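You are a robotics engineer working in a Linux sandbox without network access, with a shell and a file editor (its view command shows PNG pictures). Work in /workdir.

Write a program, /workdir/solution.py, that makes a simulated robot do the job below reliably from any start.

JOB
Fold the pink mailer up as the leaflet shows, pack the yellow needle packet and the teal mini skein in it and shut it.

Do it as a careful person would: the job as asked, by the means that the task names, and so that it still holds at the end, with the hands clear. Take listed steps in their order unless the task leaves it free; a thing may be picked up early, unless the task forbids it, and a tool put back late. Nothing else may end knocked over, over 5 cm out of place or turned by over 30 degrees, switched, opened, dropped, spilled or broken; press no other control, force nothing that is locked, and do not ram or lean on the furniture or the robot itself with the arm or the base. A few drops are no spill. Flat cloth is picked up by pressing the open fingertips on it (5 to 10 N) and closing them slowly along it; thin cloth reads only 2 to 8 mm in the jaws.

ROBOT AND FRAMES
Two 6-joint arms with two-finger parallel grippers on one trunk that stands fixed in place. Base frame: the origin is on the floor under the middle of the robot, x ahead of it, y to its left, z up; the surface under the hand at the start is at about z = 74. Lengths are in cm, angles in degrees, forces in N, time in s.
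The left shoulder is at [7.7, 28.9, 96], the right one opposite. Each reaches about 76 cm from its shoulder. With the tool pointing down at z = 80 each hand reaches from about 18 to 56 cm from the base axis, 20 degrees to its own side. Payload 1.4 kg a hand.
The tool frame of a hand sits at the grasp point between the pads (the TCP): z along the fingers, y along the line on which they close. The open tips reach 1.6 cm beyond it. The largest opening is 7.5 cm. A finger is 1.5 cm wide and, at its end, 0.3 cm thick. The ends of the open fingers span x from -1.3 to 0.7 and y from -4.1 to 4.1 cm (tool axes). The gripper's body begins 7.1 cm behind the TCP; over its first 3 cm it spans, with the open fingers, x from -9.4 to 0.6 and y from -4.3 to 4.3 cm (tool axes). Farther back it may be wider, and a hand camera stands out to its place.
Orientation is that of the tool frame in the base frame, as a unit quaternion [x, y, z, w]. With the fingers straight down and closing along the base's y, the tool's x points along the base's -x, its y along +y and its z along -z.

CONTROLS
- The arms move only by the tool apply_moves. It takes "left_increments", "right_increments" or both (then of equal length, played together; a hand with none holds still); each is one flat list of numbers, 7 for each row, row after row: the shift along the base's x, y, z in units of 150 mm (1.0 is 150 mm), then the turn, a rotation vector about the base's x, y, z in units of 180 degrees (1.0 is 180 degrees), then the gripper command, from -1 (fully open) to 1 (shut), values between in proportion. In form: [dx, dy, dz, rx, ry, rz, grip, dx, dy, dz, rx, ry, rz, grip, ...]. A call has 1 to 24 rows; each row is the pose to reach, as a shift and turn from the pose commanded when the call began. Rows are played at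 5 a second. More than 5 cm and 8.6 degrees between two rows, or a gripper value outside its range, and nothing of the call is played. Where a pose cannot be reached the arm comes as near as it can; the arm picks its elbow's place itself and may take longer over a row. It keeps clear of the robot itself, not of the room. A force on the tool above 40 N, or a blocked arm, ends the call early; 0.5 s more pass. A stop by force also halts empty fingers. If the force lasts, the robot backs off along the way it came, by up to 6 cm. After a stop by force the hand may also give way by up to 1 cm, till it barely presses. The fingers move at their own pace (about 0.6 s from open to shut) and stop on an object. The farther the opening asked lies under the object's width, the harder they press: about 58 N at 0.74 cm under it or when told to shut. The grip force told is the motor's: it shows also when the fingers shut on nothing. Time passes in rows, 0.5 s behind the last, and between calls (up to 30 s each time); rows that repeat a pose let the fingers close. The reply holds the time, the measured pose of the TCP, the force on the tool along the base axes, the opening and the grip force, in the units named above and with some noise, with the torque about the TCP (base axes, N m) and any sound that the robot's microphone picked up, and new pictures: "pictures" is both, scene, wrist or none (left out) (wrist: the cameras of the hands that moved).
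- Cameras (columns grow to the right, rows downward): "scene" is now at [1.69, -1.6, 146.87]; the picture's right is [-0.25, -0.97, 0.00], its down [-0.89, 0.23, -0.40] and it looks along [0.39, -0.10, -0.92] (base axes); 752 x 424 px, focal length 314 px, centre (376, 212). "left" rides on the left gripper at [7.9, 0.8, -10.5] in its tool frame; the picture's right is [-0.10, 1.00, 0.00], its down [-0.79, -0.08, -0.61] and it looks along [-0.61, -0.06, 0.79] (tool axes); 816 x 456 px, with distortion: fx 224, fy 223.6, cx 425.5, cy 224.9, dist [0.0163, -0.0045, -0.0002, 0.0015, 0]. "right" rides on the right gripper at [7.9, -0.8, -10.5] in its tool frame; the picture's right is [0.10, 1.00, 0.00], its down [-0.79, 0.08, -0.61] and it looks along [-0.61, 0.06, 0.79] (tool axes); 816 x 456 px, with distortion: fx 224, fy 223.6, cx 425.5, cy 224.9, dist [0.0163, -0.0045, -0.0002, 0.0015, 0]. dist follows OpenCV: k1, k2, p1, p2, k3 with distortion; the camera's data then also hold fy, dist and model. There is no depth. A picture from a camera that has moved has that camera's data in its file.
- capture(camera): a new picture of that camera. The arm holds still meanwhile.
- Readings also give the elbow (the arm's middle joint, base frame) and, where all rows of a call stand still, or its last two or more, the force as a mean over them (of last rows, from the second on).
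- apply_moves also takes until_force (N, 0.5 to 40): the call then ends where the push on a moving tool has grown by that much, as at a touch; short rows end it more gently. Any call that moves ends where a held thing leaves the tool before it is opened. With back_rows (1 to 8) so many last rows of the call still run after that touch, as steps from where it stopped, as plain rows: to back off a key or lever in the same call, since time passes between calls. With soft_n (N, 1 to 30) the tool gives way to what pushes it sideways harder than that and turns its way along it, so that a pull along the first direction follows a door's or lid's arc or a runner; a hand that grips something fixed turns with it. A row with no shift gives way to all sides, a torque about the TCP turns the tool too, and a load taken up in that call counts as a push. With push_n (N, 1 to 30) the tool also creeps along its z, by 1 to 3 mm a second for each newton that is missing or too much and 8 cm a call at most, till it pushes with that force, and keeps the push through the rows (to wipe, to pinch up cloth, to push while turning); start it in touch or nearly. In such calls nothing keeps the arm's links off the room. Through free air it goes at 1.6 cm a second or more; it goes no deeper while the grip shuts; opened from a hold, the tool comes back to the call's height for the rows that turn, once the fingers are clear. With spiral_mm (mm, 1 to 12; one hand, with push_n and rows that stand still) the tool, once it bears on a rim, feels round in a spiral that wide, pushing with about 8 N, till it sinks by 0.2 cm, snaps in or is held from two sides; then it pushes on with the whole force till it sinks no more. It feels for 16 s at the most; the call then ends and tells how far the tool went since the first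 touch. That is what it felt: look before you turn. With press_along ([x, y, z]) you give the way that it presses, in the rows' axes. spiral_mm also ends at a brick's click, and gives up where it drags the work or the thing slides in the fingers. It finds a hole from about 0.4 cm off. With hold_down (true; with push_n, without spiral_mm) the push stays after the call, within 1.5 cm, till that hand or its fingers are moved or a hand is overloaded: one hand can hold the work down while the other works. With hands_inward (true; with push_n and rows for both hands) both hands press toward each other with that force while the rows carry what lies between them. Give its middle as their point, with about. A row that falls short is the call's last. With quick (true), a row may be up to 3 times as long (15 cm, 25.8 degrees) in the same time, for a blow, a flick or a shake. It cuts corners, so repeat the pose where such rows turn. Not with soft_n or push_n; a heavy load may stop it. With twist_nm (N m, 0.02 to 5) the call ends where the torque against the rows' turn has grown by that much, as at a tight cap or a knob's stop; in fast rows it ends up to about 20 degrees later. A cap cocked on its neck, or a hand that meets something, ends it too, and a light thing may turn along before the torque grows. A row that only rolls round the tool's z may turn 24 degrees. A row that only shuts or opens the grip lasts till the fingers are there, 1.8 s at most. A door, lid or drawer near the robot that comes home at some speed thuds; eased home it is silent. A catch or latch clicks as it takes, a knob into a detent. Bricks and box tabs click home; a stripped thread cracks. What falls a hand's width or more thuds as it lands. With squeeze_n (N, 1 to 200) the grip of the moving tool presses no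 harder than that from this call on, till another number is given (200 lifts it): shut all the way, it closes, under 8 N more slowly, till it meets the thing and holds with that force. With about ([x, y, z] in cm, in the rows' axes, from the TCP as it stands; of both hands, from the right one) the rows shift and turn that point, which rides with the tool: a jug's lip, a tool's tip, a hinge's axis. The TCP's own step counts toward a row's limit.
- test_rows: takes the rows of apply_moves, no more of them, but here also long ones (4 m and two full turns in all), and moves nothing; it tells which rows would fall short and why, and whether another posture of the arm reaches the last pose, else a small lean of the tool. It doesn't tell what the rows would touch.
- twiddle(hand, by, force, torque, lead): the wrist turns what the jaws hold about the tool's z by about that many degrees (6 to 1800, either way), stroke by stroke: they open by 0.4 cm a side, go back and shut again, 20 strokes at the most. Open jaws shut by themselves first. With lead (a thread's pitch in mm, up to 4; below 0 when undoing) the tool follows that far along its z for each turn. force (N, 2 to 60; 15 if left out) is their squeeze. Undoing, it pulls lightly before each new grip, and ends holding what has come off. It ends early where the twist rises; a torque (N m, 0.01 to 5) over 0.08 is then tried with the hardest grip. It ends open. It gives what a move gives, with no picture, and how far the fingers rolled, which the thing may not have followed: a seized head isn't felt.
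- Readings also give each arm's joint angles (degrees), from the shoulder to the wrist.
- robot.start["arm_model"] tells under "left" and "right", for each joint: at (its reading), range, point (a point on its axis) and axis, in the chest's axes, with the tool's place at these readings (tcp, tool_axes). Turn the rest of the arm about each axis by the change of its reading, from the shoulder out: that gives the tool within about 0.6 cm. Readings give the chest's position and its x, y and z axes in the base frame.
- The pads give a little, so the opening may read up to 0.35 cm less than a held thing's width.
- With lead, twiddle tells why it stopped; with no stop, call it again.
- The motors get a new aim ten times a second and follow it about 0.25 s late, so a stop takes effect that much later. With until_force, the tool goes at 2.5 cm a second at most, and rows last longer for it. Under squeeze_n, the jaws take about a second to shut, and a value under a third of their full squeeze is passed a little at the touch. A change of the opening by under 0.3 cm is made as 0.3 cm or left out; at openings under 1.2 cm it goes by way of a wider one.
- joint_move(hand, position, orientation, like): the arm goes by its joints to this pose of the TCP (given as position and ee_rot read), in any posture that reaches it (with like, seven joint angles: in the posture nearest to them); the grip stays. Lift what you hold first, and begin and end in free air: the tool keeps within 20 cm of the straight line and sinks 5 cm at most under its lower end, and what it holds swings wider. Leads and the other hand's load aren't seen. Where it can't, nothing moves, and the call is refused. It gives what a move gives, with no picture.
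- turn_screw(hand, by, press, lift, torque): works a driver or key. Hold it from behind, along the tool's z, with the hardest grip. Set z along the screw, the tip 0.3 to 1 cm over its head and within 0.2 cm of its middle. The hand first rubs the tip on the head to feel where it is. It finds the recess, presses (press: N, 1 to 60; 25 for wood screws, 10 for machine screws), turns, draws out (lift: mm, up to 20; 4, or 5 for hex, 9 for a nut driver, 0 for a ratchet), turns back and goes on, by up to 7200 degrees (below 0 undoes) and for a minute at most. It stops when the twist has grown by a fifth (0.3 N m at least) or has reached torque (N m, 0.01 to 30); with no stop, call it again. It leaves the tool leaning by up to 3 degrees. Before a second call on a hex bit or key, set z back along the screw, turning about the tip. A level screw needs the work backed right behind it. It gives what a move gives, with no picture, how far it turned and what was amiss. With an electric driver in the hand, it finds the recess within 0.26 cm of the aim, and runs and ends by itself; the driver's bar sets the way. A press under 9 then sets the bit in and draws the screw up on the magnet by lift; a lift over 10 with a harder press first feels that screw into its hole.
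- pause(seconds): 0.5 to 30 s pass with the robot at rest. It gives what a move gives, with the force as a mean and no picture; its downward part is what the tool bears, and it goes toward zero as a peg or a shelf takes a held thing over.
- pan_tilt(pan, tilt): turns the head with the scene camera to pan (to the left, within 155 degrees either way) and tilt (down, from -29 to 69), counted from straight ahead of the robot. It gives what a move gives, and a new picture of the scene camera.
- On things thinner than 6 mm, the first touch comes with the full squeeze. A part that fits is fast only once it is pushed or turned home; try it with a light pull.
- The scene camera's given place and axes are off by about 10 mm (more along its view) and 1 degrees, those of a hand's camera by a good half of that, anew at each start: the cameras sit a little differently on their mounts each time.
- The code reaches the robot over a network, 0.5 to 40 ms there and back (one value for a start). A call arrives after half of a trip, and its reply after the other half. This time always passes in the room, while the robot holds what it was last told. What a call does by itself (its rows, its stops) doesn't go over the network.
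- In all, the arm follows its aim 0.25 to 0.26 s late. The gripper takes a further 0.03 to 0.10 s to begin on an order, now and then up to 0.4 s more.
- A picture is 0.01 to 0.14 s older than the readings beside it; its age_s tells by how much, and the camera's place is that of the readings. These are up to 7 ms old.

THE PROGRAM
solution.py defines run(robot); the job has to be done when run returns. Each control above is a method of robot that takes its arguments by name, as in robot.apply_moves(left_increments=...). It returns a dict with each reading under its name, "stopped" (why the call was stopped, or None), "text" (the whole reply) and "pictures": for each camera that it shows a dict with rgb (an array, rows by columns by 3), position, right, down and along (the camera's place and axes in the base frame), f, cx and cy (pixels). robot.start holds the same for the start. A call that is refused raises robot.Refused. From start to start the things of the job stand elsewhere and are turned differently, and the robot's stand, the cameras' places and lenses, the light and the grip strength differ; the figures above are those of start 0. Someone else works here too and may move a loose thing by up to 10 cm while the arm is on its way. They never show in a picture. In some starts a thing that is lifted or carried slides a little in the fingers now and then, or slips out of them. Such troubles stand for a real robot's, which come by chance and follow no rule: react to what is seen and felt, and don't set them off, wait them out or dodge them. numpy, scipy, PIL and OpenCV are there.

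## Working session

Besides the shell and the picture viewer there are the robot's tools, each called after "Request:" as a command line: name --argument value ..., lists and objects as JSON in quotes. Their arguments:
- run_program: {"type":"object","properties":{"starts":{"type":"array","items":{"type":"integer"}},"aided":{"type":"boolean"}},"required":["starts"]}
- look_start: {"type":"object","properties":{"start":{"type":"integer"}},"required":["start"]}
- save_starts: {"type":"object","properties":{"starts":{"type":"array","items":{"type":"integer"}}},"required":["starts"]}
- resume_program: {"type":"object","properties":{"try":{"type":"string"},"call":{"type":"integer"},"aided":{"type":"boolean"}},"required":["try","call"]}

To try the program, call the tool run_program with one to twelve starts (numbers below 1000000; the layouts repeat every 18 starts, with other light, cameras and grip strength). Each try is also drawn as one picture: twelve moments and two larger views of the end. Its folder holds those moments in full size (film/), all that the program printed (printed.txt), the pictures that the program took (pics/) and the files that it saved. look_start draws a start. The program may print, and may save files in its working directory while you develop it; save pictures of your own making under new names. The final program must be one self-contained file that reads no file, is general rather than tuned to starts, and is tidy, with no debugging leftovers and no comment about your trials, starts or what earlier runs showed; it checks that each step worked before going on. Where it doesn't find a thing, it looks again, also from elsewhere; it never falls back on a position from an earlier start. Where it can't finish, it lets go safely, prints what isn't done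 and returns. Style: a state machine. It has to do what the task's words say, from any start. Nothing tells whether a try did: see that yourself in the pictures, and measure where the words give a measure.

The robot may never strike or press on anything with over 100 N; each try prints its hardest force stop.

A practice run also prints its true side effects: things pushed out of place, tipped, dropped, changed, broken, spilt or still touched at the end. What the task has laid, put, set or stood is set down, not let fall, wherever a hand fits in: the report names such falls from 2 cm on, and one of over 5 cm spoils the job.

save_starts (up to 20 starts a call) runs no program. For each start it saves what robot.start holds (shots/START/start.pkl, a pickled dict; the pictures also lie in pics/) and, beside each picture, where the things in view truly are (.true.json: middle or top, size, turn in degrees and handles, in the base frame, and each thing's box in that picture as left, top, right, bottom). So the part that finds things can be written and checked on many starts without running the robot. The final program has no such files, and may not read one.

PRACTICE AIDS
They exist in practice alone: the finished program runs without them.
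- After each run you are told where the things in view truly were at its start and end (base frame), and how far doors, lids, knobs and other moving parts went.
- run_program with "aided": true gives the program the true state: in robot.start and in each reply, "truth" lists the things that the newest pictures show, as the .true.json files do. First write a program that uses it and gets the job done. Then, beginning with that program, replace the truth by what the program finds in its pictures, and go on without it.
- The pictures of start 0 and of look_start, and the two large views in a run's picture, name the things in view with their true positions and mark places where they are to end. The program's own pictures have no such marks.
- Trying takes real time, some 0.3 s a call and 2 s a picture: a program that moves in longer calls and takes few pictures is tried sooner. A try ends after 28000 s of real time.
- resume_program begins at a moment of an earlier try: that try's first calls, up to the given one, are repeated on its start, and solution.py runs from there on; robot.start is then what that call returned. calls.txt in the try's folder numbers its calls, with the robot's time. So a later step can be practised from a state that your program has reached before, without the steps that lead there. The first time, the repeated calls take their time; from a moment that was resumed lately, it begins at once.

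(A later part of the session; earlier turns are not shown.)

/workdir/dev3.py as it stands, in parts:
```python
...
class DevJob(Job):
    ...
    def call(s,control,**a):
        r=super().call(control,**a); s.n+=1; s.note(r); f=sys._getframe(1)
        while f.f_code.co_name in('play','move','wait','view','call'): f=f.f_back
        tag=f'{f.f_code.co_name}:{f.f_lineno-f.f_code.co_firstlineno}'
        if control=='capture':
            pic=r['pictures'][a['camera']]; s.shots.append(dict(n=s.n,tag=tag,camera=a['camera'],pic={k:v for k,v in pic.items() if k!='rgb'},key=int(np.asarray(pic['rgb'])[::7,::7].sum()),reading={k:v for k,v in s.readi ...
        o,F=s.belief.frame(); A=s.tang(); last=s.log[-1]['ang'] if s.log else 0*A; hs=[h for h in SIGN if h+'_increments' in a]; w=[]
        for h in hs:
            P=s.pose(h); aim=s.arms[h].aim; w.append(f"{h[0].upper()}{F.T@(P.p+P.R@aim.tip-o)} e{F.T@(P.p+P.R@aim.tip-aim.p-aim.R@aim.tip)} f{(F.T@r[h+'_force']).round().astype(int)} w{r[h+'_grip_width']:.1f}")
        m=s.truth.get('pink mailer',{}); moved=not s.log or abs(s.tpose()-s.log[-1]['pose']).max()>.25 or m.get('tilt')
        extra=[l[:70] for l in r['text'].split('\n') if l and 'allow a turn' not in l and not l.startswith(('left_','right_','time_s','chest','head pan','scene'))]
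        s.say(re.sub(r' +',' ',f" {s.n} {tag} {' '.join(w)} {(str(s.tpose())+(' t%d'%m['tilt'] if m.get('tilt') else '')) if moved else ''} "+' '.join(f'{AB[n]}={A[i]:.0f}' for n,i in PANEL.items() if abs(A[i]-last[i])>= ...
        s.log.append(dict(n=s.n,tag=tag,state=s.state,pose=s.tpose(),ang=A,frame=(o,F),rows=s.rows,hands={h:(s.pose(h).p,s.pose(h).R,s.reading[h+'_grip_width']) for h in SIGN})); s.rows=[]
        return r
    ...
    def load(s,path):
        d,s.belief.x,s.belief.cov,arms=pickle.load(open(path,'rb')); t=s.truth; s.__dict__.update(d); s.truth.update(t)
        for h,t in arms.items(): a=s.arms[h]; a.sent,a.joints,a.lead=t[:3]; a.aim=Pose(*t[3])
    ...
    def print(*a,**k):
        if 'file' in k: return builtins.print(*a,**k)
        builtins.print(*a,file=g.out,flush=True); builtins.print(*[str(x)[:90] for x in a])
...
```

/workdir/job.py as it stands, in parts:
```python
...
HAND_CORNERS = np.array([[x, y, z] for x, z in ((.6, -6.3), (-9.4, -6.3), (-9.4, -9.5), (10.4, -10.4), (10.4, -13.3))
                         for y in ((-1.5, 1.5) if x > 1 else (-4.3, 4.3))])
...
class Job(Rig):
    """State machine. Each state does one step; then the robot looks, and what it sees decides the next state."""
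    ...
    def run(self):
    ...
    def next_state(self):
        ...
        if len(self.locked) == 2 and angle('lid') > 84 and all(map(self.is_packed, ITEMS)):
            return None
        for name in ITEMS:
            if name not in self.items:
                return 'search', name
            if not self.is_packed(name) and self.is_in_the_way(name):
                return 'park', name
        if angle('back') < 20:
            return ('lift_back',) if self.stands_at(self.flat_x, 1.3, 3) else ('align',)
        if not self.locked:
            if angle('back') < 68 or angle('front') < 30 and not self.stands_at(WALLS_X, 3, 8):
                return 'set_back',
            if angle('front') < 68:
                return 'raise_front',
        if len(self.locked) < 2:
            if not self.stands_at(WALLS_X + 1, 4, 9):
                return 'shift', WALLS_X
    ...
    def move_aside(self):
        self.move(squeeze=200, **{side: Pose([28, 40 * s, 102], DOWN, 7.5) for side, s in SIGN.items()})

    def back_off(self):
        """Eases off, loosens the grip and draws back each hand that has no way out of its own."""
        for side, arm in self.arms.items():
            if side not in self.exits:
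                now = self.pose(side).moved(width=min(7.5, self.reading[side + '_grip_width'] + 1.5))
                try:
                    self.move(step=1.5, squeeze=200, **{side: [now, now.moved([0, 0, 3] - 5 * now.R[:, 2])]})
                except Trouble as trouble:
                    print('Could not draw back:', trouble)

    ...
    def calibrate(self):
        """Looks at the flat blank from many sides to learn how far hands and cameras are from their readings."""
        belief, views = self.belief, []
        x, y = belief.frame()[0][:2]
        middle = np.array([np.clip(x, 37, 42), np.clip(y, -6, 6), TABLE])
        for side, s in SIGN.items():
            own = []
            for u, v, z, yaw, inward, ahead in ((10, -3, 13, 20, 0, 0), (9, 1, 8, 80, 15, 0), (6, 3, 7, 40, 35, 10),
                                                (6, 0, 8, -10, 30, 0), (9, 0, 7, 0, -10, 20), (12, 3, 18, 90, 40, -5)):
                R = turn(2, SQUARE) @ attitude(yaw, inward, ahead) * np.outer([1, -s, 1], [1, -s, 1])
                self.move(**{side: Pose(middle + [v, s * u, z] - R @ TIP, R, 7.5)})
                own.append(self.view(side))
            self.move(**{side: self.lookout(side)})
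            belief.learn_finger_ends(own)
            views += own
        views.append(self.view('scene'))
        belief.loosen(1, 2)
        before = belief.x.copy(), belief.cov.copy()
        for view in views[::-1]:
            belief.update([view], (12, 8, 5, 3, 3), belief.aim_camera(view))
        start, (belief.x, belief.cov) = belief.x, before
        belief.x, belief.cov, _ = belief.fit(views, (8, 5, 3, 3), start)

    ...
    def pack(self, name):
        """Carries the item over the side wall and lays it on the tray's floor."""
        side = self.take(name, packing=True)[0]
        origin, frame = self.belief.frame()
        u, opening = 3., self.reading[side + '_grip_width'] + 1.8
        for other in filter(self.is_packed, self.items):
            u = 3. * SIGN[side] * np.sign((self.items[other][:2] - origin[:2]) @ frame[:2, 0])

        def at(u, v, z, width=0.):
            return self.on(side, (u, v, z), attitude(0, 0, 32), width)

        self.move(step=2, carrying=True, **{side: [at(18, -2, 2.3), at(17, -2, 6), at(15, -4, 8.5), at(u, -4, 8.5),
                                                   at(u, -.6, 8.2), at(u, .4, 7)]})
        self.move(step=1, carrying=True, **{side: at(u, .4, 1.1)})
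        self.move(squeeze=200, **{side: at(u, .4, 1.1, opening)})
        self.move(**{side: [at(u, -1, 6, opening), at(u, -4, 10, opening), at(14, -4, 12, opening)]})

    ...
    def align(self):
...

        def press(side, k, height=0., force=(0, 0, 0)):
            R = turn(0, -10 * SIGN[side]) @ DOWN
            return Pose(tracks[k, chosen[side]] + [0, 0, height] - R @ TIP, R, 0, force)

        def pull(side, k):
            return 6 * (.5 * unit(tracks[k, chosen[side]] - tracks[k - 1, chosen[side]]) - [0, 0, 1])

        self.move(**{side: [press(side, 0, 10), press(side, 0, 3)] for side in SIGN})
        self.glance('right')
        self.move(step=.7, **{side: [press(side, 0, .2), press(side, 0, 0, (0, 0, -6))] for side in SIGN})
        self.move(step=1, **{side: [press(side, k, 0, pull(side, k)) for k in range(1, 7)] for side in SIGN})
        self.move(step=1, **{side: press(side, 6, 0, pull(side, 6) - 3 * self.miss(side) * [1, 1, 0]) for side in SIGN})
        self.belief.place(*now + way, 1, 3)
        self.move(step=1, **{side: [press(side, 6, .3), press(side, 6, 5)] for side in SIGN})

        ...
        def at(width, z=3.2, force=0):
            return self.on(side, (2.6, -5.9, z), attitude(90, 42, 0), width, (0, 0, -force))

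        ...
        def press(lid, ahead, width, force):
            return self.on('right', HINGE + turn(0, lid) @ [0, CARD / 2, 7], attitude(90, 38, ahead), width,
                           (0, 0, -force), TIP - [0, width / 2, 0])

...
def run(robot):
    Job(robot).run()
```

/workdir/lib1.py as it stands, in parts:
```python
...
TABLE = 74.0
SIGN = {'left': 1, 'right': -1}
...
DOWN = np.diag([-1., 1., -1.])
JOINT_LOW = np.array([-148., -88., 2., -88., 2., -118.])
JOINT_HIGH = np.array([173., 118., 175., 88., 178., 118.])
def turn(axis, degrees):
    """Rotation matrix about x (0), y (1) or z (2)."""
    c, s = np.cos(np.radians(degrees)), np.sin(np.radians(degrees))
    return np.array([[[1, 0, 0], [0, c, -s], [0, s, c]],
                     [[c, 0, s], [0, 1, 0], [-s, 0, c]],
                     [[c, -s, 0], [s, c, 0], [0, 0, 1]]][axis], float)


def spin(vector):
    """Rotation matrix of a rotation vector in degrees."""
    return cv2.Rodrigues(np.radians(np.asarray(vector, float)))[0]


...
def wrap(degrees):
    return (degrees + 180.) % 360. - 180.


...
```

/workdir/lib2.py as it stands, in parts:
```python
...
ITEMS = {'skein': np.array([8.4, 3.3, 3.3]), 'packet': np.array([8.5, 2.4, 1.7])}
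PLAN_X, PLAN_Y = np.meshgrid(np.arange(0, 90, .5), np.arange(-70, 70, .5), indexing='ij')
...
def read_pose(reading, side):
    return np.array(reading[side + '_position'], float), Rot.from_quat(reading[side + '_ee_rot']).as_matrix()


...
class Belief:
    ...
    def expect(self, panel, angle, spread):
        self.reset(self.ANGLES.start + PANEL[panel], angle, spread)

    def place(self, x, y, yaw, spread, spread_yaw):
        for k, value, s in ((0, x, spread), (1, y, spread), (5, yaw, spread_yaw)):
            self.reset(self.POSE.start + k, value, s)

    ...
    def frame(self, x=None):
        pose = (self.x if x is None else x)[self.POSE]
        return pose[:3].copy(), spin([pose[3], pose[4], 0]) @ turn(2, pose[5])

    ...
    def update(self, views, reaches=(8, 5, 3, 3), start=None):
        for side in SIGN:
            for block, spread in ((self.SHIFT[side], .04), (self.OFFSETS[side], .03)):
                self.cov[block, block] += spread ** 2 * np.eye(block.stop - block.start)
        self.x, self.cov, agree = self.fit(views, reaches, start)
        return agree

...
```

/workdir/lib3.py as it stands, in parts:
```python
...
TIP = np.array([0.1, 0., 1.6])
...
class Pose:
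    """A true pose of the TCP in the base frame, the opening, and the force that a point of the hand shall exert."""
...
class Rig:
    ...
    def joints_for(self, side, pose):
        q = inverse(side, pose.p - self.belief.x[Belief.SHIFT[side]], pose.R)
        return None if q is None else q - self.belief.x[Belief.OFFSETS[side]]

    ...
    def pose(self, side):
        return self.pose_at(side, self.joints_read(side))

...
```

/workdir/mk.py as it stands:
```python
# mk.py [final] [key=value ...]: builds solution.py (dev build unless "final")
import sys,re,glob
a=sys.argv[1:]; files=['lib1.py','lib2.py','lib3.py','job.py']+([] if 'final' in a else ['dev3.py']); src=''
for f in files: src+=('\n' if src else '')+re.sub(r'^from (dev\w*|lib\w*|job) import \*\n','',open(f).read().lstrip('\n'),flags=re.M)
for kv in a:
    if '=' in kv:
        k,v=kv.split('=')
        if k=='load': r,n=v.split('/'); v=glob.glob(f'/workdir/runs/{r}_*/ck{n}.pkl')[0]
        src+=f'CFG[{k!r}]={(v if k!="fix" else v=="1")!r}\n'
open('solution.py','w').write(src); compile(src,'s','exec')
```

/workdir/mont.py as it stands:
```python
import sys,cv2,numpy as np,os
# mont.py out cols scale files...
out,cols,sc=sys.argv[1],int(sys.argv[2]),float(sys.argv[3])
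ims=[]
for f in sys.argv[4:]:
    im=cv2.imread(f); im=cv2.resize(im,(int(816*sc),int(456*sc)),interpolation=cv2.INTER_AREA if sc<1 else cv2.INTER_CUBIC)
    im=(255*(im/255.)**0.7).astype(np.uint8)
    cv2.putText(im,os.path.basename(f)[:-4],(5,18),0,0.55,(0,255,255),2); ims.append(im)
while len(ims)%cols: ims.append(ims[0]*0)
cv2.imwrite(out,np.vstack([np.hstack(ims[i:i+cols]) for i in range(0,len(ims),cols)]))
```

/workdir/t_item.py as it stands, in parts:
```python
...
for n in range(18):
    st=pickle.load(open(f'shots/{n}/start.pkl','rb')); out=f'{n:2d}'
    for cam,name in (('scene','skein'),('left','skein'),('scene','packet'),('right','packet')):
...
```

View /workdir/v/sk.png

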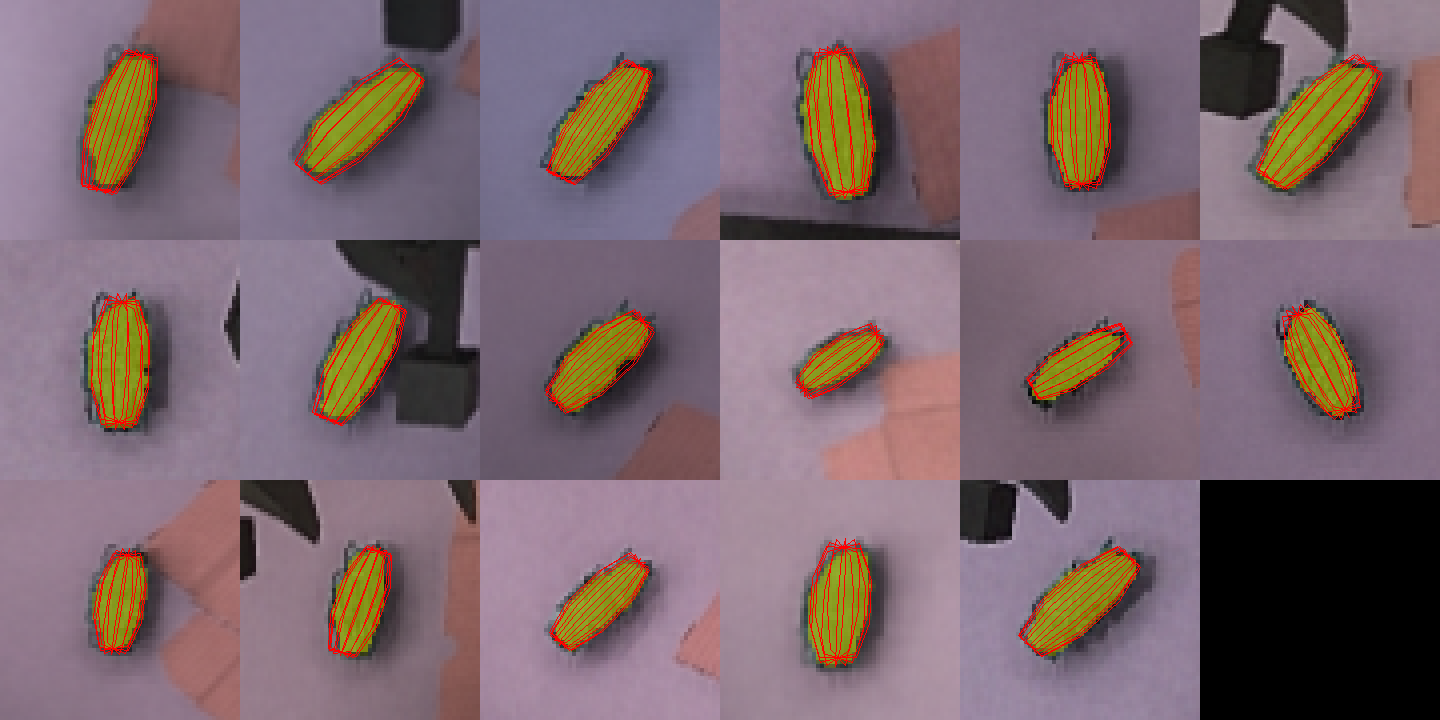

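```bash
cd /workdir && cat > dry.py <<'EOF'
# dry run with an ideal robot: reach, keep-out, crashes
import pickle,json,glob,sys
from job import *
np.set_printoptions(precision=1,suppress=True,linewidth=200)
class Fake:
    def __init__(s,st):
        s.start=st; s.r={k:v for k,v in st.items() if k.startswith(('left','right'))}; s.r.update(text='',stopped=None); s.n=0; s.rows=0
    def apply_moves(s,**a):
        s.n+=1
        for h in SIGN:
            if h+'_increments' in a:
                rows=np.reshape(a[h+'_increments'],(-1,7)); p,R=read_pose(s.r,h); assert len(rows)<=24
                s.r[h+'_position']=p+15*rows[-1,:3]; s.r[h+'_ee_rot']=Rot.from_matrix(spin(180*rows[-1,3:6])@R).as_quat(); s.r[h+'_grip_width']=max(2.3,(1-rows[-1,6])*3.75)
        s.rows+=len(rows)
        return dict(s.r,text='click click')
    def pause(s,**a): s.n+=1; return dict(s.r)
    pan_tilt=pause
class Dry(Job):
    def view(s,c): return None
    def glance(s,side): pass
    def explore(s):
        s.move_aside(); s.table=(PLAN_X>s.edge)&(PLAN_X<75)&(abs(PLAN_Y)<55); s.near_edge=s.edge; s.flat_x=s.fx; s.belief.place(*s.T['mailer'],1,1)
    def calibrate(s):
        for n in ('learn_finger_ends','update','aim_camera'): setattr(s.belief,n,lambda *a:None)
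        s.belief.fit=lambda *a:(s.belief.x,s.belief.cov,0); Job.calibrate(s); s.items={n:np.array(s.T[n]) for n in ITEMS}
    def review(s):
        for k,v in s.outcomes[0].items(): s.belief.expect(k,v,1)
    def take(s,name,packing=False):
        import job; p=s.items[name].copy(); job.find_item=lambda *a:p.copy(); s.belief.camera=lambda v:(0,0); return Job.take(s,name,packing)
    def pack(s,name): Job.pack(s,name); s.items[name]=np.r_[s.belief.frame()[0][0],3 if name=='skein' else -3,0]
    def command(s,side,pose):
        q=s.joints_for(side,pose); c=pose.p+HAND_CORNERS@pose.R.T; low=c[c[:,2]<87]
        d=s.stat; 
        if q is not None:
            m=np.r_[q-JOINT_LOW,JOINT_HIGH-q]; d['margin']=min(d['margin'],(round(m.min()),side[0],int(m.argmin()))); d['elbow']=min(d['elbow'],round(q[2]))
        if len(low): d['x']=min(d['x'],round(low[:,0].min(),1))
        d['z']=min(d['z'],round(c[:,2].min()-TABLE,1))
        return super().command(side,pose)
    def step(s,state):
        s.stat=dict(margin=(99,),elbow=999,x=99,z=99); n,r=s.robot.n,s.robot.rows; super().step(state); d=s.stat
        if s.verbose or d['margin'][0]<2 or d['elbow']<30 or d['x']<17.5: print('  ',*state,s.robot.n-n,'calls',s.robot.rows-r,'rows',*[f'{k}={v}' for k,v in d.items()])
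        s.seq.append(state[0]+(' '+state[1] if state[0]=='park' else ''))
for n in map(int,sys.argv[1:]):
    st=pickle.load(open(f'shots/{n}/start.pkl','rb')); g=Dry(Fake(st)); g.T={}; g.seq=[]; g.verbose=len(sys.argv)==2
    for f in glob.glob(f'shots/{n}/pics/*.true.json'):
        tr=json.load(open(f)); tr=tr if isinstance(tr,list) else tr.get('things',tr)
        for t in tr:
            for k in ('skein','packet','mailer'):
                if t['name'].endswith(k): g.T[k]=[*t['centre'][:2],t['yaw'] if k!='mailer' else wrap(t['yaw']+90)-90]
    g.edge={10:29,16:29,5:22,6:22,8:22,12:22,13:22,15:22}.get(n,18.5); g.fx=float(np.clip(max({1:62,4:62,14:62,0:65}.get(n,70)-32,g.edge+5),30.5,34))
    print('start',n,g.T); g.run(); print('  ',g.seq[2:g.seq.index('lift_back')] if 'lift_back' in g.seq else g.seq)
EOF
python3 dry.py 6
```

```text
start 6 {'mailer': [42.3, -0.2, -72.0], 'packet': [32.3, -41.0, -42.0], 'skein': [47.6, 26.1, -33.0]}
   explore 3 calls 29 rows margin=(3, 'l', 9) elbow=89 x=99 z=19.9
   calibrate 16 calls 126 rows margin=(21, 'l', 9) elbow=75 x=34.3 z=11.1
   park skein 10 calls 38 rows margin=(42, 'l', 8) elbow=95 x=21.2 z=8.3
   align 7 calls 49 rows margin=(29, 'r', 9) elbow=76 x=21.2 z=7.3
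   lift_back 19 calls 167 rows margin=(21, 'r', 4) elbow=45 x=23.7 z=2.5
   set_back 11 calls 87 rows margin=(12, 'r', 9) elbow=59 x=32.3 z=0.1
   raise_front 23 calls 173 rows margin=(26, 'r', 8) elbow=80 x=21.6 z=4.1
   fold_ears right 18 calls 150 rows margin=(24, 'r', 11) elbow=64 x=30.1 z=2.0
   fold_ears left 18 calls 149 rows margin=(24, 'l', 11) elbow=64 x=30.1 z=2.0
   roll_side right 25 calls 192 rows margin=(32, 'r', 9) elbow=81 x=26.4 z=1.3
   roll_side left 25 calls 192 rows margin=(32, 'l', 9) elbow=81 x=26.4 z=1.3
   bend_flap 16 calls 118 rows margin=(5, 'r', 3) elbow=89 x=26.3 z=5.2
   bend_wing right 15 calls 112 rows margin=(14, 'r', 5) elbow=90 x=26.3 z=4.6
   bend_wing left 15 calls 113 rows margin=(14, 'l', 5) elbow=90 x=26.3 z=4.6
   pack skein 10 calls 59 rows margin=(21, 'l', 8) elbow=113 x=17.9 z=5.5
   pack packet 11 calls 64 rows margin=(19, 'r', 8) elbow=113 x=17.3 z=5.5
   shut 9 calls 89 rows margin=(17, 'r', 9) elbow=51 x=26.9 z=9.1
Done: the mailer is folded, packed and shut.
   ['park skein', 'align']
```

```bash
cd /workdir && python3 dry.py 0 1 2 3 4 5 7 8 9 10 11 12 13 14 15 16 17 2>&1 | grep -v "pack packet\|^Done"
```

```text
start 0 {'mailer': [27.7, -2.9, -114.0], 'packet': [43.3, -32.3, 119.0], 'skein': [28.7, 20.0, -19.0]}
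   ['park skein', 'park packet', 'align']
start 1 {'mailer': [26.3, -0.5, -117.0], 'packet': [25.5, -37.2, 64.0], 'skein': [29.9, 27.1, -49.0]}
   ['park skein', 'park packet', 'align']
start 2 {'mailer': [41.0, -11.4, 11.0], 'packet': [42.4, -32.3, 80.0], 'skein': [51.5, 20.5, -47.0]}
   ['park skein', 'park packet', 'align', 'align', 'align']
start 3 {'mailer': [33.8, 5.9, -65.0], 'packet': [36.6, -28.6, 156.0], 'skein': [24.3, 29.6, 22.0]}
   ['park skein', 'park packet', 'align']
start 4 {'mailer': [29.6, 8.3, -76.0], 'packet': [27.3, -31.0, -89.0], 'skein': [34.8, 32.9, 11.0]}
   ['park skein', 'park packet', 'align']
start 5 {'mailer': [42.8, 6.5, -79.0], 'packet': [42.2, -33.4, -81.0], 'skein': [39.0, 33.6, -26.0]}
   ['park skein', 'park packet', 'align']
start 7 {'mailer': [40.5, -11.2, -17.0], 'packet': [40.0, -31.7, 141.0], 'skein': [43.9, 28.1, 6.0]}
   ['park skein', 'park packet', 'align', 'align']
start 8 {'mailer': [37.1, -2.2, -121.0], 'packet': [47.2, -37.4, 99.0], 'skein': [35.7, 25.6, -24.0]}
   ['park skein', 'park packet', 'align']
start 9 {'mailer': [40.9, 14.4, -106.0], 'packet': [25.2, -20.4, -150.0], 'skein': [53.7, 39.8, -22.0]}
   ['park packet', 'align']
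start 10 {'mailer': [44.5, 8.6, -55.0], 'packet': [67.4, -16.7, 169.0], 'skein': [62.2, 34.1, -27.0]}
   park packet 10 calls 57 rows margin=(11, 'r', 8) elbow=59 x=17.2 z=2.0
align was cut short: the right arm cannot reach [45.  3. 86.]
align was cut short: the right arm cannot reach [45.  3. 86.]
align was cut short: the right arm cannot reach [45.  3. 86.]
align was cut short: the right arm cannot reach [45.  3. 86.]
align was cut short: the right arm cannot reach [45.  3. 86.]
align was cut short: the right arm cannot reach [45.  3. 86.]
align was cut short: the right arm cannot reach [45.  3. 86.]
align was cut short: the right arm cannot reach [45.  3. 86.]
align was cut short: the right arm cannot reach [45.  3. 86.]
Not done: gave up at the step align
   ['explore', 'calibrate', 'park skein', 'park packet', 'align', 'align', 'align', 'align', 'align', 'align', 'align', 'align', 'align']
start 11 {'mailer': [45.9, 5.2, -154.0], 'packet': [40.9, -27.5, -150.0], 'skein': [41.2, 26.1, -36.0]}
   ['park skein', 'park packet', 'align', 'align']
start 12 {'mailer': [43.4, 0.4, -160.0], 'packet': [46.4, -37.1, 10.0], 'skein': [50.6, 23.7, 23.0]}
   ['park skein', 'align', 'align']
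start 13 {'mailer': [46.7, 12.5, -131.0], 'packet': [47.0, -12.0, -40.0], 'skein': [52.3, 33.0, -1.0]}
   ['park skein', 'park packet', 'align', 'align']
start 14 {'mailer': [32.1, 10.7, -182.0], 'packet': [44.0, -29.4, -24.0], 'skein': [36.5, 28.6, -5.0]}
   ['park skein', 'park packet', 'align', 'align', 'align']
start 15 {'mailer': [46.5, -0.2, -119.0], 'packet': [37.9, -28.8, -152.0], 'skein': [57.7, 27.2, -41.0]}
   ['park skein', 'park packet', 'align']
start 16 {'mailer': [44.3, -10.8, -82.0], 'packet': [45.7, -45.0, -60.0], 'skein': [58.7, 28.5, -9.0]}
   ['park skein', 'align']
start 17 {'mailer': [39.5, 3.2, -134.0], 'packet': [32.9, -31.3, -143.0], 'skein': [43.0, 35.7, -33.0]}
   ['park skein', 'align', 'align']
```

```bash
cd /workdir && python3 - <<'EOF'
s=open('job.py').read()
s=s.replace("""            R = turn(0, -10 * SIGN[side]) @ DOWN
            return Pose(tracks[k, chosen[side]] + [0, 0, height] - R @ TIP, R, 0, force)
""","""            point = tracks[k, chosen[side]]
            R = turn(1, -np.interp(point[0], (36, 52), (0, 28))) @ turn(0, -10 * SIGN[side]) @ DOWN
            return Pose(point + [0, 0, height] - R @ TIP, R, 0, force)
""").replace("[press(side, 0, 10), press(side, 0, 3)]","[press(side, 0, 8), press(side, 0, 3)]")
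s=s.replace("at(15, -4, 8.5), at(u, -4, 8.5)","at(15, -3.5, 8.5), at(u, -3.5, 8.5)").replace("at(u, -4, 10, opening), at(14, -4, 12, opening)","at(u, -3.5, 10, opening), at(14, -3.5, 12, opening)")
open('job.py','w').write(s)
EOF
python3 dry.py 2 10 11 12 13 14 2>&1 | grep -v "^Done"; python3 mk.py
```

```text
start 2 {'mailer': [41.0, -11.4, 11.0], 'packet': [42.4, -32.3, 80.0], 'skein': [51.5, 20.5, -47.0]}
   ['park skein', 'park packet', 'align', 'align', 'align']
start 10 {'mailer': [44.5, 8.6, -55.0], 'packet': [67.4, -16.7, 169.0], 'skein': [62.2, 34.1, -27.0]}
   park packet 10 calls 57 rows margin=(11, 'r', 8) elbow=59 x=17.2 z=2.0
   ['park skein', 'park packet', 'align']
start 11 {'mailer': [45.9, 5.2, -154.0], 'packet': [40.9, -27.5, -150.0], 'skein': [41.2, 26.1, -36.0]}
   ['park skein', 'park packet', 'align', 'align']
start 12 {'mailer': [43.4, 0.4, -160.0], 'packet': [46.4, -37.1, 10.0], 'skein': [50.6, 23.7, 23.0]}
   ['park skein', 'align', 'align']
start 13 {'mailer': [46.7, 12.5, -131.0], 'packet': [47.0, -12.0, -40.0], 'skein': [52.3, 33.0, -1.0]}
   ['park skein', 'park packet', 'align', 'align']
start 14 {'mailer': [32.1, 10.7, -182.0], 'packet': [44.0, -29.4, -24.0], 'skein': [36.5, 28.6, -5.0]}
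   ['park skein', 'park packet', 'align', 'align', 'align']
```

Request:
run_program --starts '[6]' --aided true

```text
start 6: the program ran to its end; ended at 267 s after 171 calls; force stops 5, the hardest at 51 N; side effects: none; picture: runs/052_start6/film.png
truly, at the start (base frame, cm): pink mailer middle [42.3, -0.2, 74.1], turned -72.0 degrees; yellow needle packet middle [32.3, -41.0, 74.8], turned -42.0 degrees; pink mailer inside top [42.7, -0.1, 74.3], turned -72.0 degrees; teal mini skein middle [47.6, 26.1, 75.7], turned -33.0 degrees; pink mailer left front ear middle [30.3, 8.1, 74.1], turned to -0.0 degrees (shut 90.0, open 0.0); pink mailer right front ear middle [37.4, -14.0, 74.1], turned to -0.0 degrees (shut 90.0, open 0.0); pink mailer left outer wall middle [38.5, 11.7, 74.1], turned to -0.0 degrees (shut 90.0, open 0.0); pink mailer left wall top middle [37.4, 15.0, 74.1], turned to 0.0 degrees (shut 90.0, open 0.0); pink mailer left inner wall middle [36.4, 18.3, 74.1], turned to 0.0 degrees (shut 90.0, open 0.0); pink mailer front wall middle [33.8, -3.0, 74.1], turned to 0.0 degrees (shut 90.0, open 0.0); pink mailer right outer wall middle [46.2, -12.1, 74.1], turned to -0.0 degrees (shut 90.0, open 0.0); pink mailer right wall top middle [47.3, -15.4, 74.1], turned to 0.0 degrees (shut 90.0, open 0.0); pink mailer right inner wall middle [48.3, -18.7, 74.1], turned to 0.0 degrees (shut 90.0, open 0.0); pink mailer left back ear middle [47.3, 13.6, 74.1], turned to 0.0 degrees (shut 90.0, open 0.0); pink mailer back wall middle [51.0, 2.6, 74.1], turned to -0.0 degrees (shut 90.0, open 0.0); pink mailer right back ear middle [54.4, -8.5, 74.1], turned to 0.0 degrees (shut 90.0, open 0.0)
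truly, at the end (base frame, cm): pink mailer middle [44.5, 0.1, 74.1], turned -91.0 degrees; yellow needle packet middle [32.3, -41.0, 74.8], turned -42.0 degrees; pink mailer inside top [44.9, 0.1, 74.3], turned -91.0 degrees; teal mini skein middle [35.0, 36.5, 75.7], turned 3.0 degrees; pink mailer right inner wall middle [44.1, -19.3, 74.2], turned to 0.1 degrees (shut 90.0, open 0.0); pink mailer right lid wing middle [51.7, -10.5, 86.2], turned to 22.1 degrees (shut 90.0, open 0.0); pink mailer right wall top middle [44.2, -15.9, 74.2], turned to 1.0 degrees (shut 90.0, open 0.0); pink mailer left inner wall middle [45.0, 19.5, 74.2], turned to -0.0 degrees (shut 90.0, open 0.0); pink mailer left wall top middle [44.9, 16.0, 74.2], turned to 0.4 degrees (shut 90.0, open 0.0); pink mailer left lid wing middle [53.0, 10.4, 86.0], turned to 0.0 degrees (shut 90.0, open 0.0); pink mailer right front ear middle [35.4, -11.4, 74.2], turned to 1.1 degrees (shut 90.0, open 0.0); pink mailer right outer wall middle [44.3, -12.4, 74.2], turned to 0.0 degrees (shut 90.0, open 0.0); pink mailer left front ear middle [35.9, 11.9, 74.2], turned to 0.1 degrees (shut 90.0, open 0.0); pink mailer left outer wall middle [44.8, 12.6, 74.2], turned to 0.0 degrees (shut 90.0, open 0.0); pink mailer right back ear middle [50.8, -11.7, 77.1], turned to -0.9 degrees (shut 90.0, open 0.0); pink mailer left back ear middle [51.3, 11.5, 77.1], turned to -1.1 degrees (shut 90.0, open 0.0)
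truly, parts that move: pink mailer left front ear turns from 90 (shut) to 0 (open) degrees: -0 at the start, -0 to 0.1 on the way, 0.1 at the end; pink mailer right front ear turns from 90 (shut) to 0 (open) degrees: -0 at the start, -0 to 6.7 on the way, 1.1 at the end; pink mailer left outer wall turns from 90 (shut) to 0 (open) degrees: -0 at the start, -0.2 to -0 on the way, 0 at the end; pink mailer left wall top turns from 90 (shut) to 0 (open) degrees: 0 at the start, 0 to 0.5 on the way, 0.4 at the end; pink mailer left inner wall turns from 90 (shut) to 0 (open) degrees: 0 at the start, 0 to 0 on the way, -0 at the end; pink mailer front wall turns from 90 (shut) to 0 (open) degrees: 0 at the start, 0 to 1.7 on the way, 0 at the end; pink mailer right outer wall turns from 90 (shut) to 0 (open) degrees: -0 at the start, -0 to 7.6 on the way, 0 at the end; pink mailer right wall top turns from 90 (shut) to 0 (open) degrees: 0 at the start, 0 to 2.9 on the way, 1 at the end
raise_front was cut short: stopped in row 9 (right hand): the force on the tool passed its limit at 41 N (the reading
raise_front was cut short: stopped in row 6 (right hand): the force on the tool passed its limit at 43 N (the reading
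raise_front was cut short: stopped in row 7 (right hand): the force on the tool passed its limit at 51 N (the reading
raise_front was cut short: stopped in row 9 (right hand): the force on the tool passed its limit at 41 N (the reading
raise_front was cut short: stopped in row 6 (right hand): the force on the tool passed its limit at 42 N (the reading
Not done: gave up at the step raise_front
```

```bash
cd /workdir && cat > lg.sh <<'EOF'
#!/bin/bash
# lg.sh RUN [from to]: summary or the calls in a range
f=$(ls runs/$1*/log.txt | head -1)
if [ -z "$2" ]; then grep -v '^ [0-9]' $f | cut -c1-${W:-210}; else awk -v a=$2 -v b=$3 '/^ [0-9]/{n=$1} /^== [0-9]/{n=$2+.5} n>=a&&n<=b' $f | cut -c1-${W:-190}; fi
EOF
chmod +x lg.sh; ./lg.sh 052 | head -40; ./lg.sh 052 85 125
```

```text
== 0 explore [ 42.3  -0.2 -72. ]  t=0
 review err[0.1 0.3 0.6] 
== 8 calibrate [ 42.3  -0.2 -72. ]  t=10
 calibrate err[0.1 0.1 0.1] 
  offsets [-0.6  0.6  0.6  0.5 -1.  -1.5  0.3  0.5  0.6  0.4 -1.2  2.3] flat 34.0 near 22.5
 review err[0.1 0.1 0.1] 
== 40 park skein [ 42.3  -0.2 -72. ]  t=46
 review err[0.1 0.1 0.1] 
== 54 align [ 42.3  -0.2 -72. ]  t=63
 glance err[ 0.2 0.1 -0.2] 
 review err[0.1 0.1 0.1] 
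== 65 align [ 35.3   0.1 -85. ]  t=75
 glance err[0. 0.1 0.1] 
 review err[0.1 0.1 0. ] skein[ 0.6 -0.5 -15. ]
== 76 lift_back [ 34.2   0.  -88. ]  t=87
 glance err[ 0.2 0.3 -0.1] 
 review err[0.1 0.1 0. ] RW=26/22 skein[ 0.7 0.1 -3. ]
== 99 set_back [ 34.3   0.1 -87. ] back=41 RW=22 t=148
 glance err[0. 0.2 0. ] RW=26/22
 review err[ 0.2 0.1 -0. ] 
== 114 raise_front [ 44.7   0.1 -91. ] front=1 back=82 lid=1 RFE=1 RT=1 RW=22 LBE=-1 t=188
 glance err[ 0. 0.2 -0.2] 
raise_front was cut short: stopped in row 9 (right hand): the force on the tool passed its limit at 41 N (the readings are from after the stop); the commanded pose is now the measured one
 review err[ 0.1 0.1 -0.1] 
== 125 raise_front [ 44.7   0.1 -91. ] front=1 back=82 lid=1 RFE=1 RT=1 RW=22 LBE=-1 t=203
 glance err[ 0. 0.1 -0.3] 
raise_front was cut short: stopped in row 6 (right hand): the force on the tool passed its limit at 43 N (the readings are from after the stop); the commanded pose is now the measured one
 review err[0.1 0.1 0.2] 
== 137 raise_front [ 44.8   0.1 -91. ] back=79 RFE=1 RT=1 RW=22 LBE=-1 t=220
 glance err[-0. 0.3 0.1] 
raise_front was cut short: stopped in row 7 (right hand): the force on the tool passed its limit at 51 N (the readings are from after the stop); the commanded pose is now the measured one
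 review err[0.1 0.2 0.2] 
== 148 raise_front [ 44.8   0.1 -91. ] back=79 RFE=1 RT=1 RW=22 LBE=-1 t=235
 glance err[0. 0.2 0.2] 
raise_front was cut short: stopped in row 9 (right hand): the force on the tool passed its limit at 41 N (the readings are from after the stop); the commanded pose is now the measured one
 review err[0.1 0.2 0.2] 
== 159 raise_front [ 44.8   0.1 -91. ] back=79 RFE=1 RT=1 RW=22 LBE=-1 t=250
 glance err[0.1 0.2 0.2] 
raise_front was cut short: stopped in row 6 (right hand): the force on the tool passed its limit at 42 N (the readings are from after the stop); the commanded pose is now the measured one
 review err[ 0.2 0.1 -0.1] 
 85 lift_back:14 R[17.2 18.5 3.6] e[0.2 -0. -0.4] f[1 2 -1] w7.5 
 86 hold_base:3 L[-0. -0.1 2. ] e[-0. -0.1 0. ] f[-1 -1 0] w0.0 
 87 hold_base:5 L[-0.4 -0.5 0.2] e[-0.4 -0.5 -0. ] f[0 -6 29] w0.0 
 88 feel_table:2 R[15.6 18.5 -0. ] e[0.1 -0. -0.6] f[-1 -1 1] w7.5 
 89 lift_back:17 R[11.4 18.4 0.2] e[0.2 -0.1 -0. ] f[4 3 1] w7.5 
 90 lift_back:18 R[11.1 4.3 12.2] e[0.1 -0.4 -0.8] f[1 3 -2] w7.5 back=85 lid=6 RW=43 
 91 lift_back:19 
 92 lift_back:20 R[18.1 16. 8.7] e[0.1 0.4 0. ] f[-1 -2 0] w7.5 back=41 lid=1 RW=22 
 93 withdraw:5 R[18.5 -5.5 14.1] e[-0.3 0.1 0.1] f[0 1 0] w7.5 
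 94 withdraw:5 L[0. -1.1 3.9] e[0. -0.1 -0.1] f[1 1 -1] w0.0 
 95 withdraw:5 L[-4.9 -0.7 11.1] e[0.1 0.3 0.1] f[1 0 0] w0.0 
 96 withdraw:5 L[-19.4 -4.3 13.9] e[-0.2 0. -0.1] f[-1 1 0] w7.5 
 review err[0.1 0.1 0. ] RW=26/22 skein[ 0.7 0.1 -3. ]
== 99 set_back [ 34.3   0.1 -87. ] back=41 RW=22 t=148
 100 set_back:10 R[16.3 11.4 8.8] e[0.1 0.2 -0.1] f[-1 -2 0] w5.0 
 glance err[0. 0.2 0. ] RW=26/22
 102 set_back:12 R[12.3 8.4 2.2] e[0.1 -0.2 -0.2] f[0 0 1] w5.0 
 103 set_back:13 R[12. 7.6 3.2] e[-0.2 -0.3 0.1] f[1 1 0] w0.2 [35.6 1. -92. ] t1 back=66 RFE=1 RBE=-3 
 104 set_back:14 R[12.2 6.5 3.5] e[0. -0.5 0. ] f[1 0 0] w0.2 [34.9 0.9 -93. ] t1 back=68 RBE=-4 
 105 set_back:16 R[12.2 6.1 3.7] e[-0. -0.1 0.1] f[0 -3 1] w0.2 [45. 0.6 -94. ] t2 front=2 back=82 RBE=-3 
 106 set_back:17 R[11.7 2.5 2.7] e[-0.5 -0.6 0.4] f[2 -2 9] w0.2 [44.3 0.9 -93. ] t9 back=140 RFE=6 RBE=-9 RO=7 RT=3 
 107 set_back:18 [44.6 0.9 -93. ] t10 back=141 
 108 set_back:19 R[12.4 6.5 3.5] e[0.2 0.1 -0.1] f[0 -3 0] w0.2 [44.8 0.1 -91. ] back=82 RFE=1 RBE=-1 RO=1 RT=1 
 109 set_back:20 R[23.9 2.1 13. ] e[-0.1 0.1 -0. ] f[0 2 0] w4.0 
 110 withdraw:5 L[-18.9 -4.9 14.1] e[0.1 0.1 0.1] f[1 -1 0] w7.5 LBE=-1 
 111 withdraw:5 R[19. -5.2 14. ] e[0. -0.2 0. ] f[-1 1 0] w7.5 
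 review err[ 0.2 0.1 -0. ] 
== 114 raise_front [ 44.7   0.1 -91. ] front=1 back=82 lid=1 RFE=1 RT=1 RW=22 LBE=-1 t=188
 115 raise_front:19 R[9.9 -7.8 10. ] e[-0.1 0.2 0. ] f[2 -2 0] w7.5 
 116 pinch_up:11 R[6.6 -5.7 2.6] e[0.6 -0.6 -0.1] f[-1 1 1] w7.5 
 glance err[ 0. 0.2 -0.2] 
 118 pinch_up:13 R[6.5 -5.4 1.2] e[0.5 -0.2 1. ] f[-2 1 5] w7.5 stops so far: 1, the hardest at 41 N | stopped in row 9 (right hand): the force on the tool passed its limit 
raise_front was cut short: stopped in row 9 (right hand): the force on the tool passed its limit at 41 N (the readings are from after the stop); the commanded pose is now the measured one
 119 back_off:6 L[-20.4 -6.3 21.8] e[-0.1 0.2 0.1] f[0 0 0] w7.5 stops so far: 1, the hardest at 41 N
 120 back_off:6 R[8.6 -9.8 8.5] e[0.1 -0. 0.2] f[0 0 -1] w7.5 stops so far: 1, the hardest at 41 N
 121 withdraw:5 L[-19. -5.9 13.9] e[-0.1 -0.5 -0.1] f[0 1 0] w7.5 stops so far: 1, the hardest at 41 N
 122 withdraw:5 R[19.4 -4.7 14.1] e[0.3 -0.1 0.1] f[0 -2 1] w7.5 stops so far: 1, the hardest at 41 N
 review err[ 0.1 0.1 -0.1] 
```

```bash
cd /workdir && grep -n "def pinch" -A26 exp/p1.py | cut -c1-260; grep -n "pinch_lift\|pinch(" exp/p1.py exp/e3*.py | cut -c1-260; grep -n "def att" -A5 exp/*.py | head -20
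```

```text
2:def pinch_lift(g,h,crease,away,length,R0,finger,angles,squeeze=14,press=24,behind=.9,wait=12):
3-    crease,away=A([*crease,0.]),A([*away,0.]); anchor=crease-behind*away+[0,0,.2]; axis=np.cross(away,[0,0,1])
4-    def P(th,w=None,f=0,z=0):
5-        d=A([behind+length*np.cos(np.radians(th)),length*np.sin(np.radians(th))-CARD]); span=np.linalg.norm(d)-.15 if w is None else w
6-        return g.on(h,anchor+[0,0,z],spin(axis*np.degrees(np.arctan2(d[1],d[0])))@R0,w or 3,(0,0,-f),fingertip(finger,span))
7-    g.move(**{h:P(0,7.5,z=3)}); g.lg('over')
8-    g.move(step=.5,**{h:[P(0,7.5),P(0,7.5,8)]})
9-    g.move(squeeze=squeeze,**{h:P(0,f=press)}); g.lg('pinched')
10-    g.move(step=.4,**{h:[P(th,f=press) for th in angles]}); g.call('pause',seconds=wait); g.lg(f'th{angles[-1]} w{g.reading[h+"_grip_width"]:.2f}')
11-    p=g.arms[h].aim; g.move(squeeze=200,**{h:p.moved(width=7.5)}); g.move(**{h:p.moved((0,0,4),7.5)}); g.lg('open')
12-def hold(g,h,u,v,R,w=7.5,f=22):
13-    g.move(**{h:g.on(h,(u,v,3),R,w)}); g.move(step=.7,**{h:[g.on(h,(u,v,.15),R,w),g.on(h,(u,v,.1),R,w,(0,0,-f))]})
14-LOW=fingertip(-1,7.5)
15-def back_arc(g,h,a,u,r=13,f=2.3,off=0):
16-    c,s=np.cos(np.radians(a)),np.sin(np.radians(a)); return g.on(h,(u,5.9+r*c+off*s,r*s-off*c),attitude(0,66,a/2),7.5,(0,-f*s,f*c),LOW)
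17-def ear_pose(h,g,end,phi,hand=None,w=0,out=0,f=0,gam=30,u=12.2,r=3.5,yaw=-90):
18-    R=attitude(yaw,gam,end*((phi if hand is None else hand)-90)); c,s=np.cos(np.radians(phi)),np.sin(np.radians(phi))
19-    return g.on(h,A([u,end*(5.9+r*c),.15+r*s])-out*R[:,2],R,w,(0,0,-f))
20-def front_arc(g,h,a,R,u=4,r=4.9,off=.35,f=5):
21-    c,s=np.cos(np.radians(a)),np.sin(np.radians(a)); return g.on(h,(u,-5.9-r*c-off*s,.15+r*s-off*c),attitude(90,np.interp(a,(50,120),(12,30)),np.interp(a,(10,50),(35,40))),0,(0,f*max(s,.8*(a<90)),f*c))
22-def overfold_back(g,top=158):
23-    h='right'; R=attitude(75,15,22); RP=attitude(70,18,-3)
24-    g.move(left=[g.on('left',(0,-1,.3),R,0),g.on('left',(2,-2,8),R,0),g.on('left',(24,0,14),attitude(20,20),7.5)],right=g.on(h,(24,12,12),attitude(0,45,10),5))
25-    g.move(right=ear_pose(h,g,1,45,68,5,8)); g.look('right','left')
26-    g.move(step=1,right=ear_pose(h,g,1,45,68,5))
27-    g.move(right=ear_pose(h,g,1,55,68,0)); g.move(right=ear_pose(h,g,1,72)); g.belief.x[36]=44.5; g.move(step=1,right=ear_pose(h,g,1,85)); g.lg('dragged',ang=dict(back=85,RW=14))
28-    g.move(step=1,right=[ear_pose(h,g,1,a,f=2) for a in (100,120,135,143)]); g.lg('over',ang=dict(back=142))
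exp/p1.py:2:def pinch_lift(g,h,crease,away,length,R0,finger,angles,squeeze=14,press=24,behind=.9,wait=12):
exp/p1.py:36:    pinch_lift(g,h,(6,-5.9),(0,-1),6.26,attitude(90,25,6),-1,(6,12,18,23,28),squeeze=19,press=25,behind=.75)
exp/p1.py:93:    pinch_lift(g,h,(16.33,-2),(1,0),6.07,attitude(0,0,28),1,(6,12,18,24,30,36),behind=.5,press=22,squeeze=14)
exp/p1.py:157:    pinch_lift(g,h,(16.33,-2),(1,0),6.07,attitude(0,0,28),1,(6,12,18,24,30,36),behind=.5,press=22,squeeze=14)
exp/lib3.py:10:def attitude(yaw=0., inward=0., ahead=0.):
exp/lib3.py-11-    """The right hand's orientation in the mailer frame: turned about itself (0: camera to the front,
exp/lib3.py-12-    90: camera outward), then with the tips leaning inward, then with the tips leaning toward the lid."""
exp/lib3.py-13-    return turn(0, ahead) @ turn(1, inward) @ turn(2, 90 + yaw) @ DOWN
exp/lib3.py-14-
exp/lib3.py-15-
--
exp/p1.py:82:def att2(lean,ahead): return turn(1,lean)@attitude(0,0,ahead)
exp/p1.py-83-def roll_pose(g,h,al,bg,lean,w,ahead,f=0,r=4.8,v=-.5):
exp/p1.py-84-    p,t=chain_pt(al,bg/2,bg/2,r); n=A([-np.sin(t),np.cos(t)]); p=p-.35*n
exp/p1.py-85-    return g.on(h,(p[0],v,p[1]),att2(lean,ahead),w,(f*n[0],0,f*n[1]),fingertip(1,w))
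exp/p1.py-86-def scoop_pose(g,h,al,bg,back=0,f=0,d=.9,floor=.65):
exp/p1.py-87-    p,t=chain_pt(al,bg/2,bg/2,6.07); psi=max(t,np.radians(51)); n=A([-np.sin(psi),np.cos(psi)]); p=p-d*A([np.cos(psi),np.sin(psi)])-.45*n+[back,0]
```

```bash
cd /workdir && sed -n 29,60p exp/p1.py | cut -c1-240; ./lg.sh 052 114 170 | grep pinch_up; python3 mont.py v/a.png 2 1 $(ls runs/052_start6/pics/*right.png | sed -n '16,17p'); ls runs/052_start6/pics | grep right.png | tr '\n' ' '
```

```text
    g.call('pause',seconds=15)
    g.move(step=1,right=[ear_pose(h,g,1,a) for a in (120,100,82)]); g.lg('back',ang=dict(back=82))
    g.move(right=[ear_pose(h,g,1,82,w=4),ear_pose(h,g,1,82,w=4,out=8)])
def front_lift(g):
    h='right'
    g.move(right=[g.on(h,(20,0,14),attitude(0,20),7.5),g.on(h,(10,-8,10),attitude(60,20),7.5)],left=park(g,'left',7.5)); g.call('pause',seconds=.5); g.view('scene'); g.look('right','left'); g.lg('look',ang=dict(back=90,RW=14))
    g.save()
    pinch_lift(g,h,(6,-5.9),(0,-1),6.26,attitude(90,25,6),-1,(6,12,18,23,28),squeeze=19,press=25,behind=.75)
    g.look('right')
def front_wall(g,top=140):
    h='right'; U=6; HP=(-3,2)
    def arc(a,f,back=0):
        ahead=np.interp(a,(10,50),(38,45)); psi=np.radians(max(a,90-ahead)); d=np.interp(a,(50,100),(.7,1.1)); w=np.interp(a,(60,130),(2.2,1.3)); inward=np.interp(a,(20,110),(8,38)); a=np.radians(a)
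        n=A([0,np.sin(psi),np.cos(psi)]); p=A([U,-5.9-6.26*np.cos(a)+d*np.cos(psi),.15+6.26*np.sin(a)-d*np.sin(psi)])-.3*n+[0,-back,0]
        p[2]=max(p[2],.55)
        return g.on(h,p,attitude(90,inward,ahead),w,f*n,fingertip(1,w))
    def holder(fv,f=10): return g.on('left',(*HP,.2),RH,0,(0,-fv,-f))
    T=fingertip(1,2.2)
    g.move(right=arc(9,0,1).moved((0,0,3),2.2)); g.lg('ready',tr=T,ang=dict(front=10,back=79,RW=14))
    hold_base(g,'left',*HP)
    g.move(step=.7,right=arc(9,0,1)); g.lg('before',tr=T)
    g.move(step=.5,right=arc(9,3),left=holder(1)); g.lg('under',tr=T)
    for a in (20,40,60,80,100,125,top):
        g.move(step=.8,right=[arc(x,5.5) for x in (a-7,a)],left=holder(2)); g.lg(f'a{a}',tr=T,ang=dict(front=a))
    g.call('pause',seconds=15);  g.lg('15s',tr=T)
    g.move(step=1,right=[arc(x,0) for x in (140,120,100,80,60)],left=holder(0)); g.lg('back',tr=T,ang=dict(front=90))
    g.move(right=[g.arms['right'].aim.moved((-1,0,3)),park(g,'right')]); leave_base(g,'left',*HP); g.view('scene'); g.look('right','left'); g.save()
RH=attitude(90,35,2)
def park(g,h,w=0): return g.on(h,(19,-5,14),attitude(10,20,10),w)
def hold_base(g,h,u=2,v=0,f=10,R=RH):
    g.move(**{h:[g.on(h,(u+5,-1,11),R,0),g.on(h,(u,-1,4),R,0),g.on(h,(u,v,2),R,0)]}); g.move(step=.7,**{h:[g.on(h,(u,v,.3),R,0),g.on(h,(u,v,.2),R,0,(0,0,-f))]})
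def leave_base(g,h,u=2,v=0,R=RH):
 116 pinch_up:11 R[6.6 -5.7 2.6] e[0.6 -0.6 -0.1] f[-1 1 1] w7.5 
 118 pinch_up:13 R[6.5 -5.4 1.2] e[0.5 -0.2 1. ] f[-2 1 5] w7.5 stops so far: 1, the hardest at 41 N | stopped in row 9 (right hand): the force on the tool passed its limit 
 127 pinch_up:11 R[6.8 -6.1 2.4] e[0.8 -0.9 -0.3] f[0 -1 0] w7.5 stops so far: 1, the hardest at 41 N
 129 pinch_up:13 R[7.1 -6.3 0.2] e[1.1 -1.1 0. ] f[8 -1 39] w7.4 stops so far: 1, the hardest at 41 N
 130 pinch_up:14 R[6.8 -7.1 0.4] e[0.8 -2. 0.2] f[3 -1 20] w5.3 [44.4 0. -92. ] front=0 stops so far: 2, the hardest at 43 N | stopped in row 6 (right hand): the force on the tool passed its
 139 pinch_up:11 R[6.9 -6.2 1.6] e[0.9 -1.1 -1.1] f[0 1 0] w7.3 stops so far: 2, the hardest at 43 N
 141 pinch_up:13 R[6.9 -5.8 1.1] e[0.9 -0.7 0.9] f[-1 1 5] w7.3 stops so far: 3, the hardest at 51 N | stopped in row 7 (right hand): the force on the tool passed its limit 
 150 pinch_up:11 R[6.9 -5.9 2.3] e[0.9 -0.8 -0.4] f[0 0 0] w7.3 stops so far: 3, the hardest at 51 N
 152 pinch_up:13 R[6.8 -5.6 1.1] e[0.8 -0.4 0.9] f[0 1 6] w7.3 stops so far: 4, the hardest at 51 N | stopped in row 9 (right hand): the force on the tool passed its limit 
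 161 pinch_up:11 R[6.5 -6. 2.4] e[0.5 -0.8 -0.3] f[0 0 0] w7.3 stops so far: 4, the hardest at 51 N
 163 pinch_up:13 R[7. -6.3 0.3] e[1. -1.1 0.1] f[7 1 36] w7.3 stops so far: 4, the hardest at 51 N
 164 pinch_up:14 R[6.7 -7.1 0.4] e[0.7 -2. 0.2] f[4 -1 21] w5.2 stops so far: 5, the hardest at 51 N | stopped in row 6 (right hand): the force on the tool passed its limit 
000_right.png 009_right.png 026_right.png 029_right.png 031_right.png 033_right.png 036_right.png 038_right.png 046_right.png 062_right.png 064_right.png 075_right.png 077_right.png 088_right.png 090_right.png 118_right.png 120_right.png 136_right.png 139_right.png 148_right.png 151_right.png 161_right.png 164_right.png 173_right.png 176_right.png 185_right.png 188_right.png 198_right.png 
```

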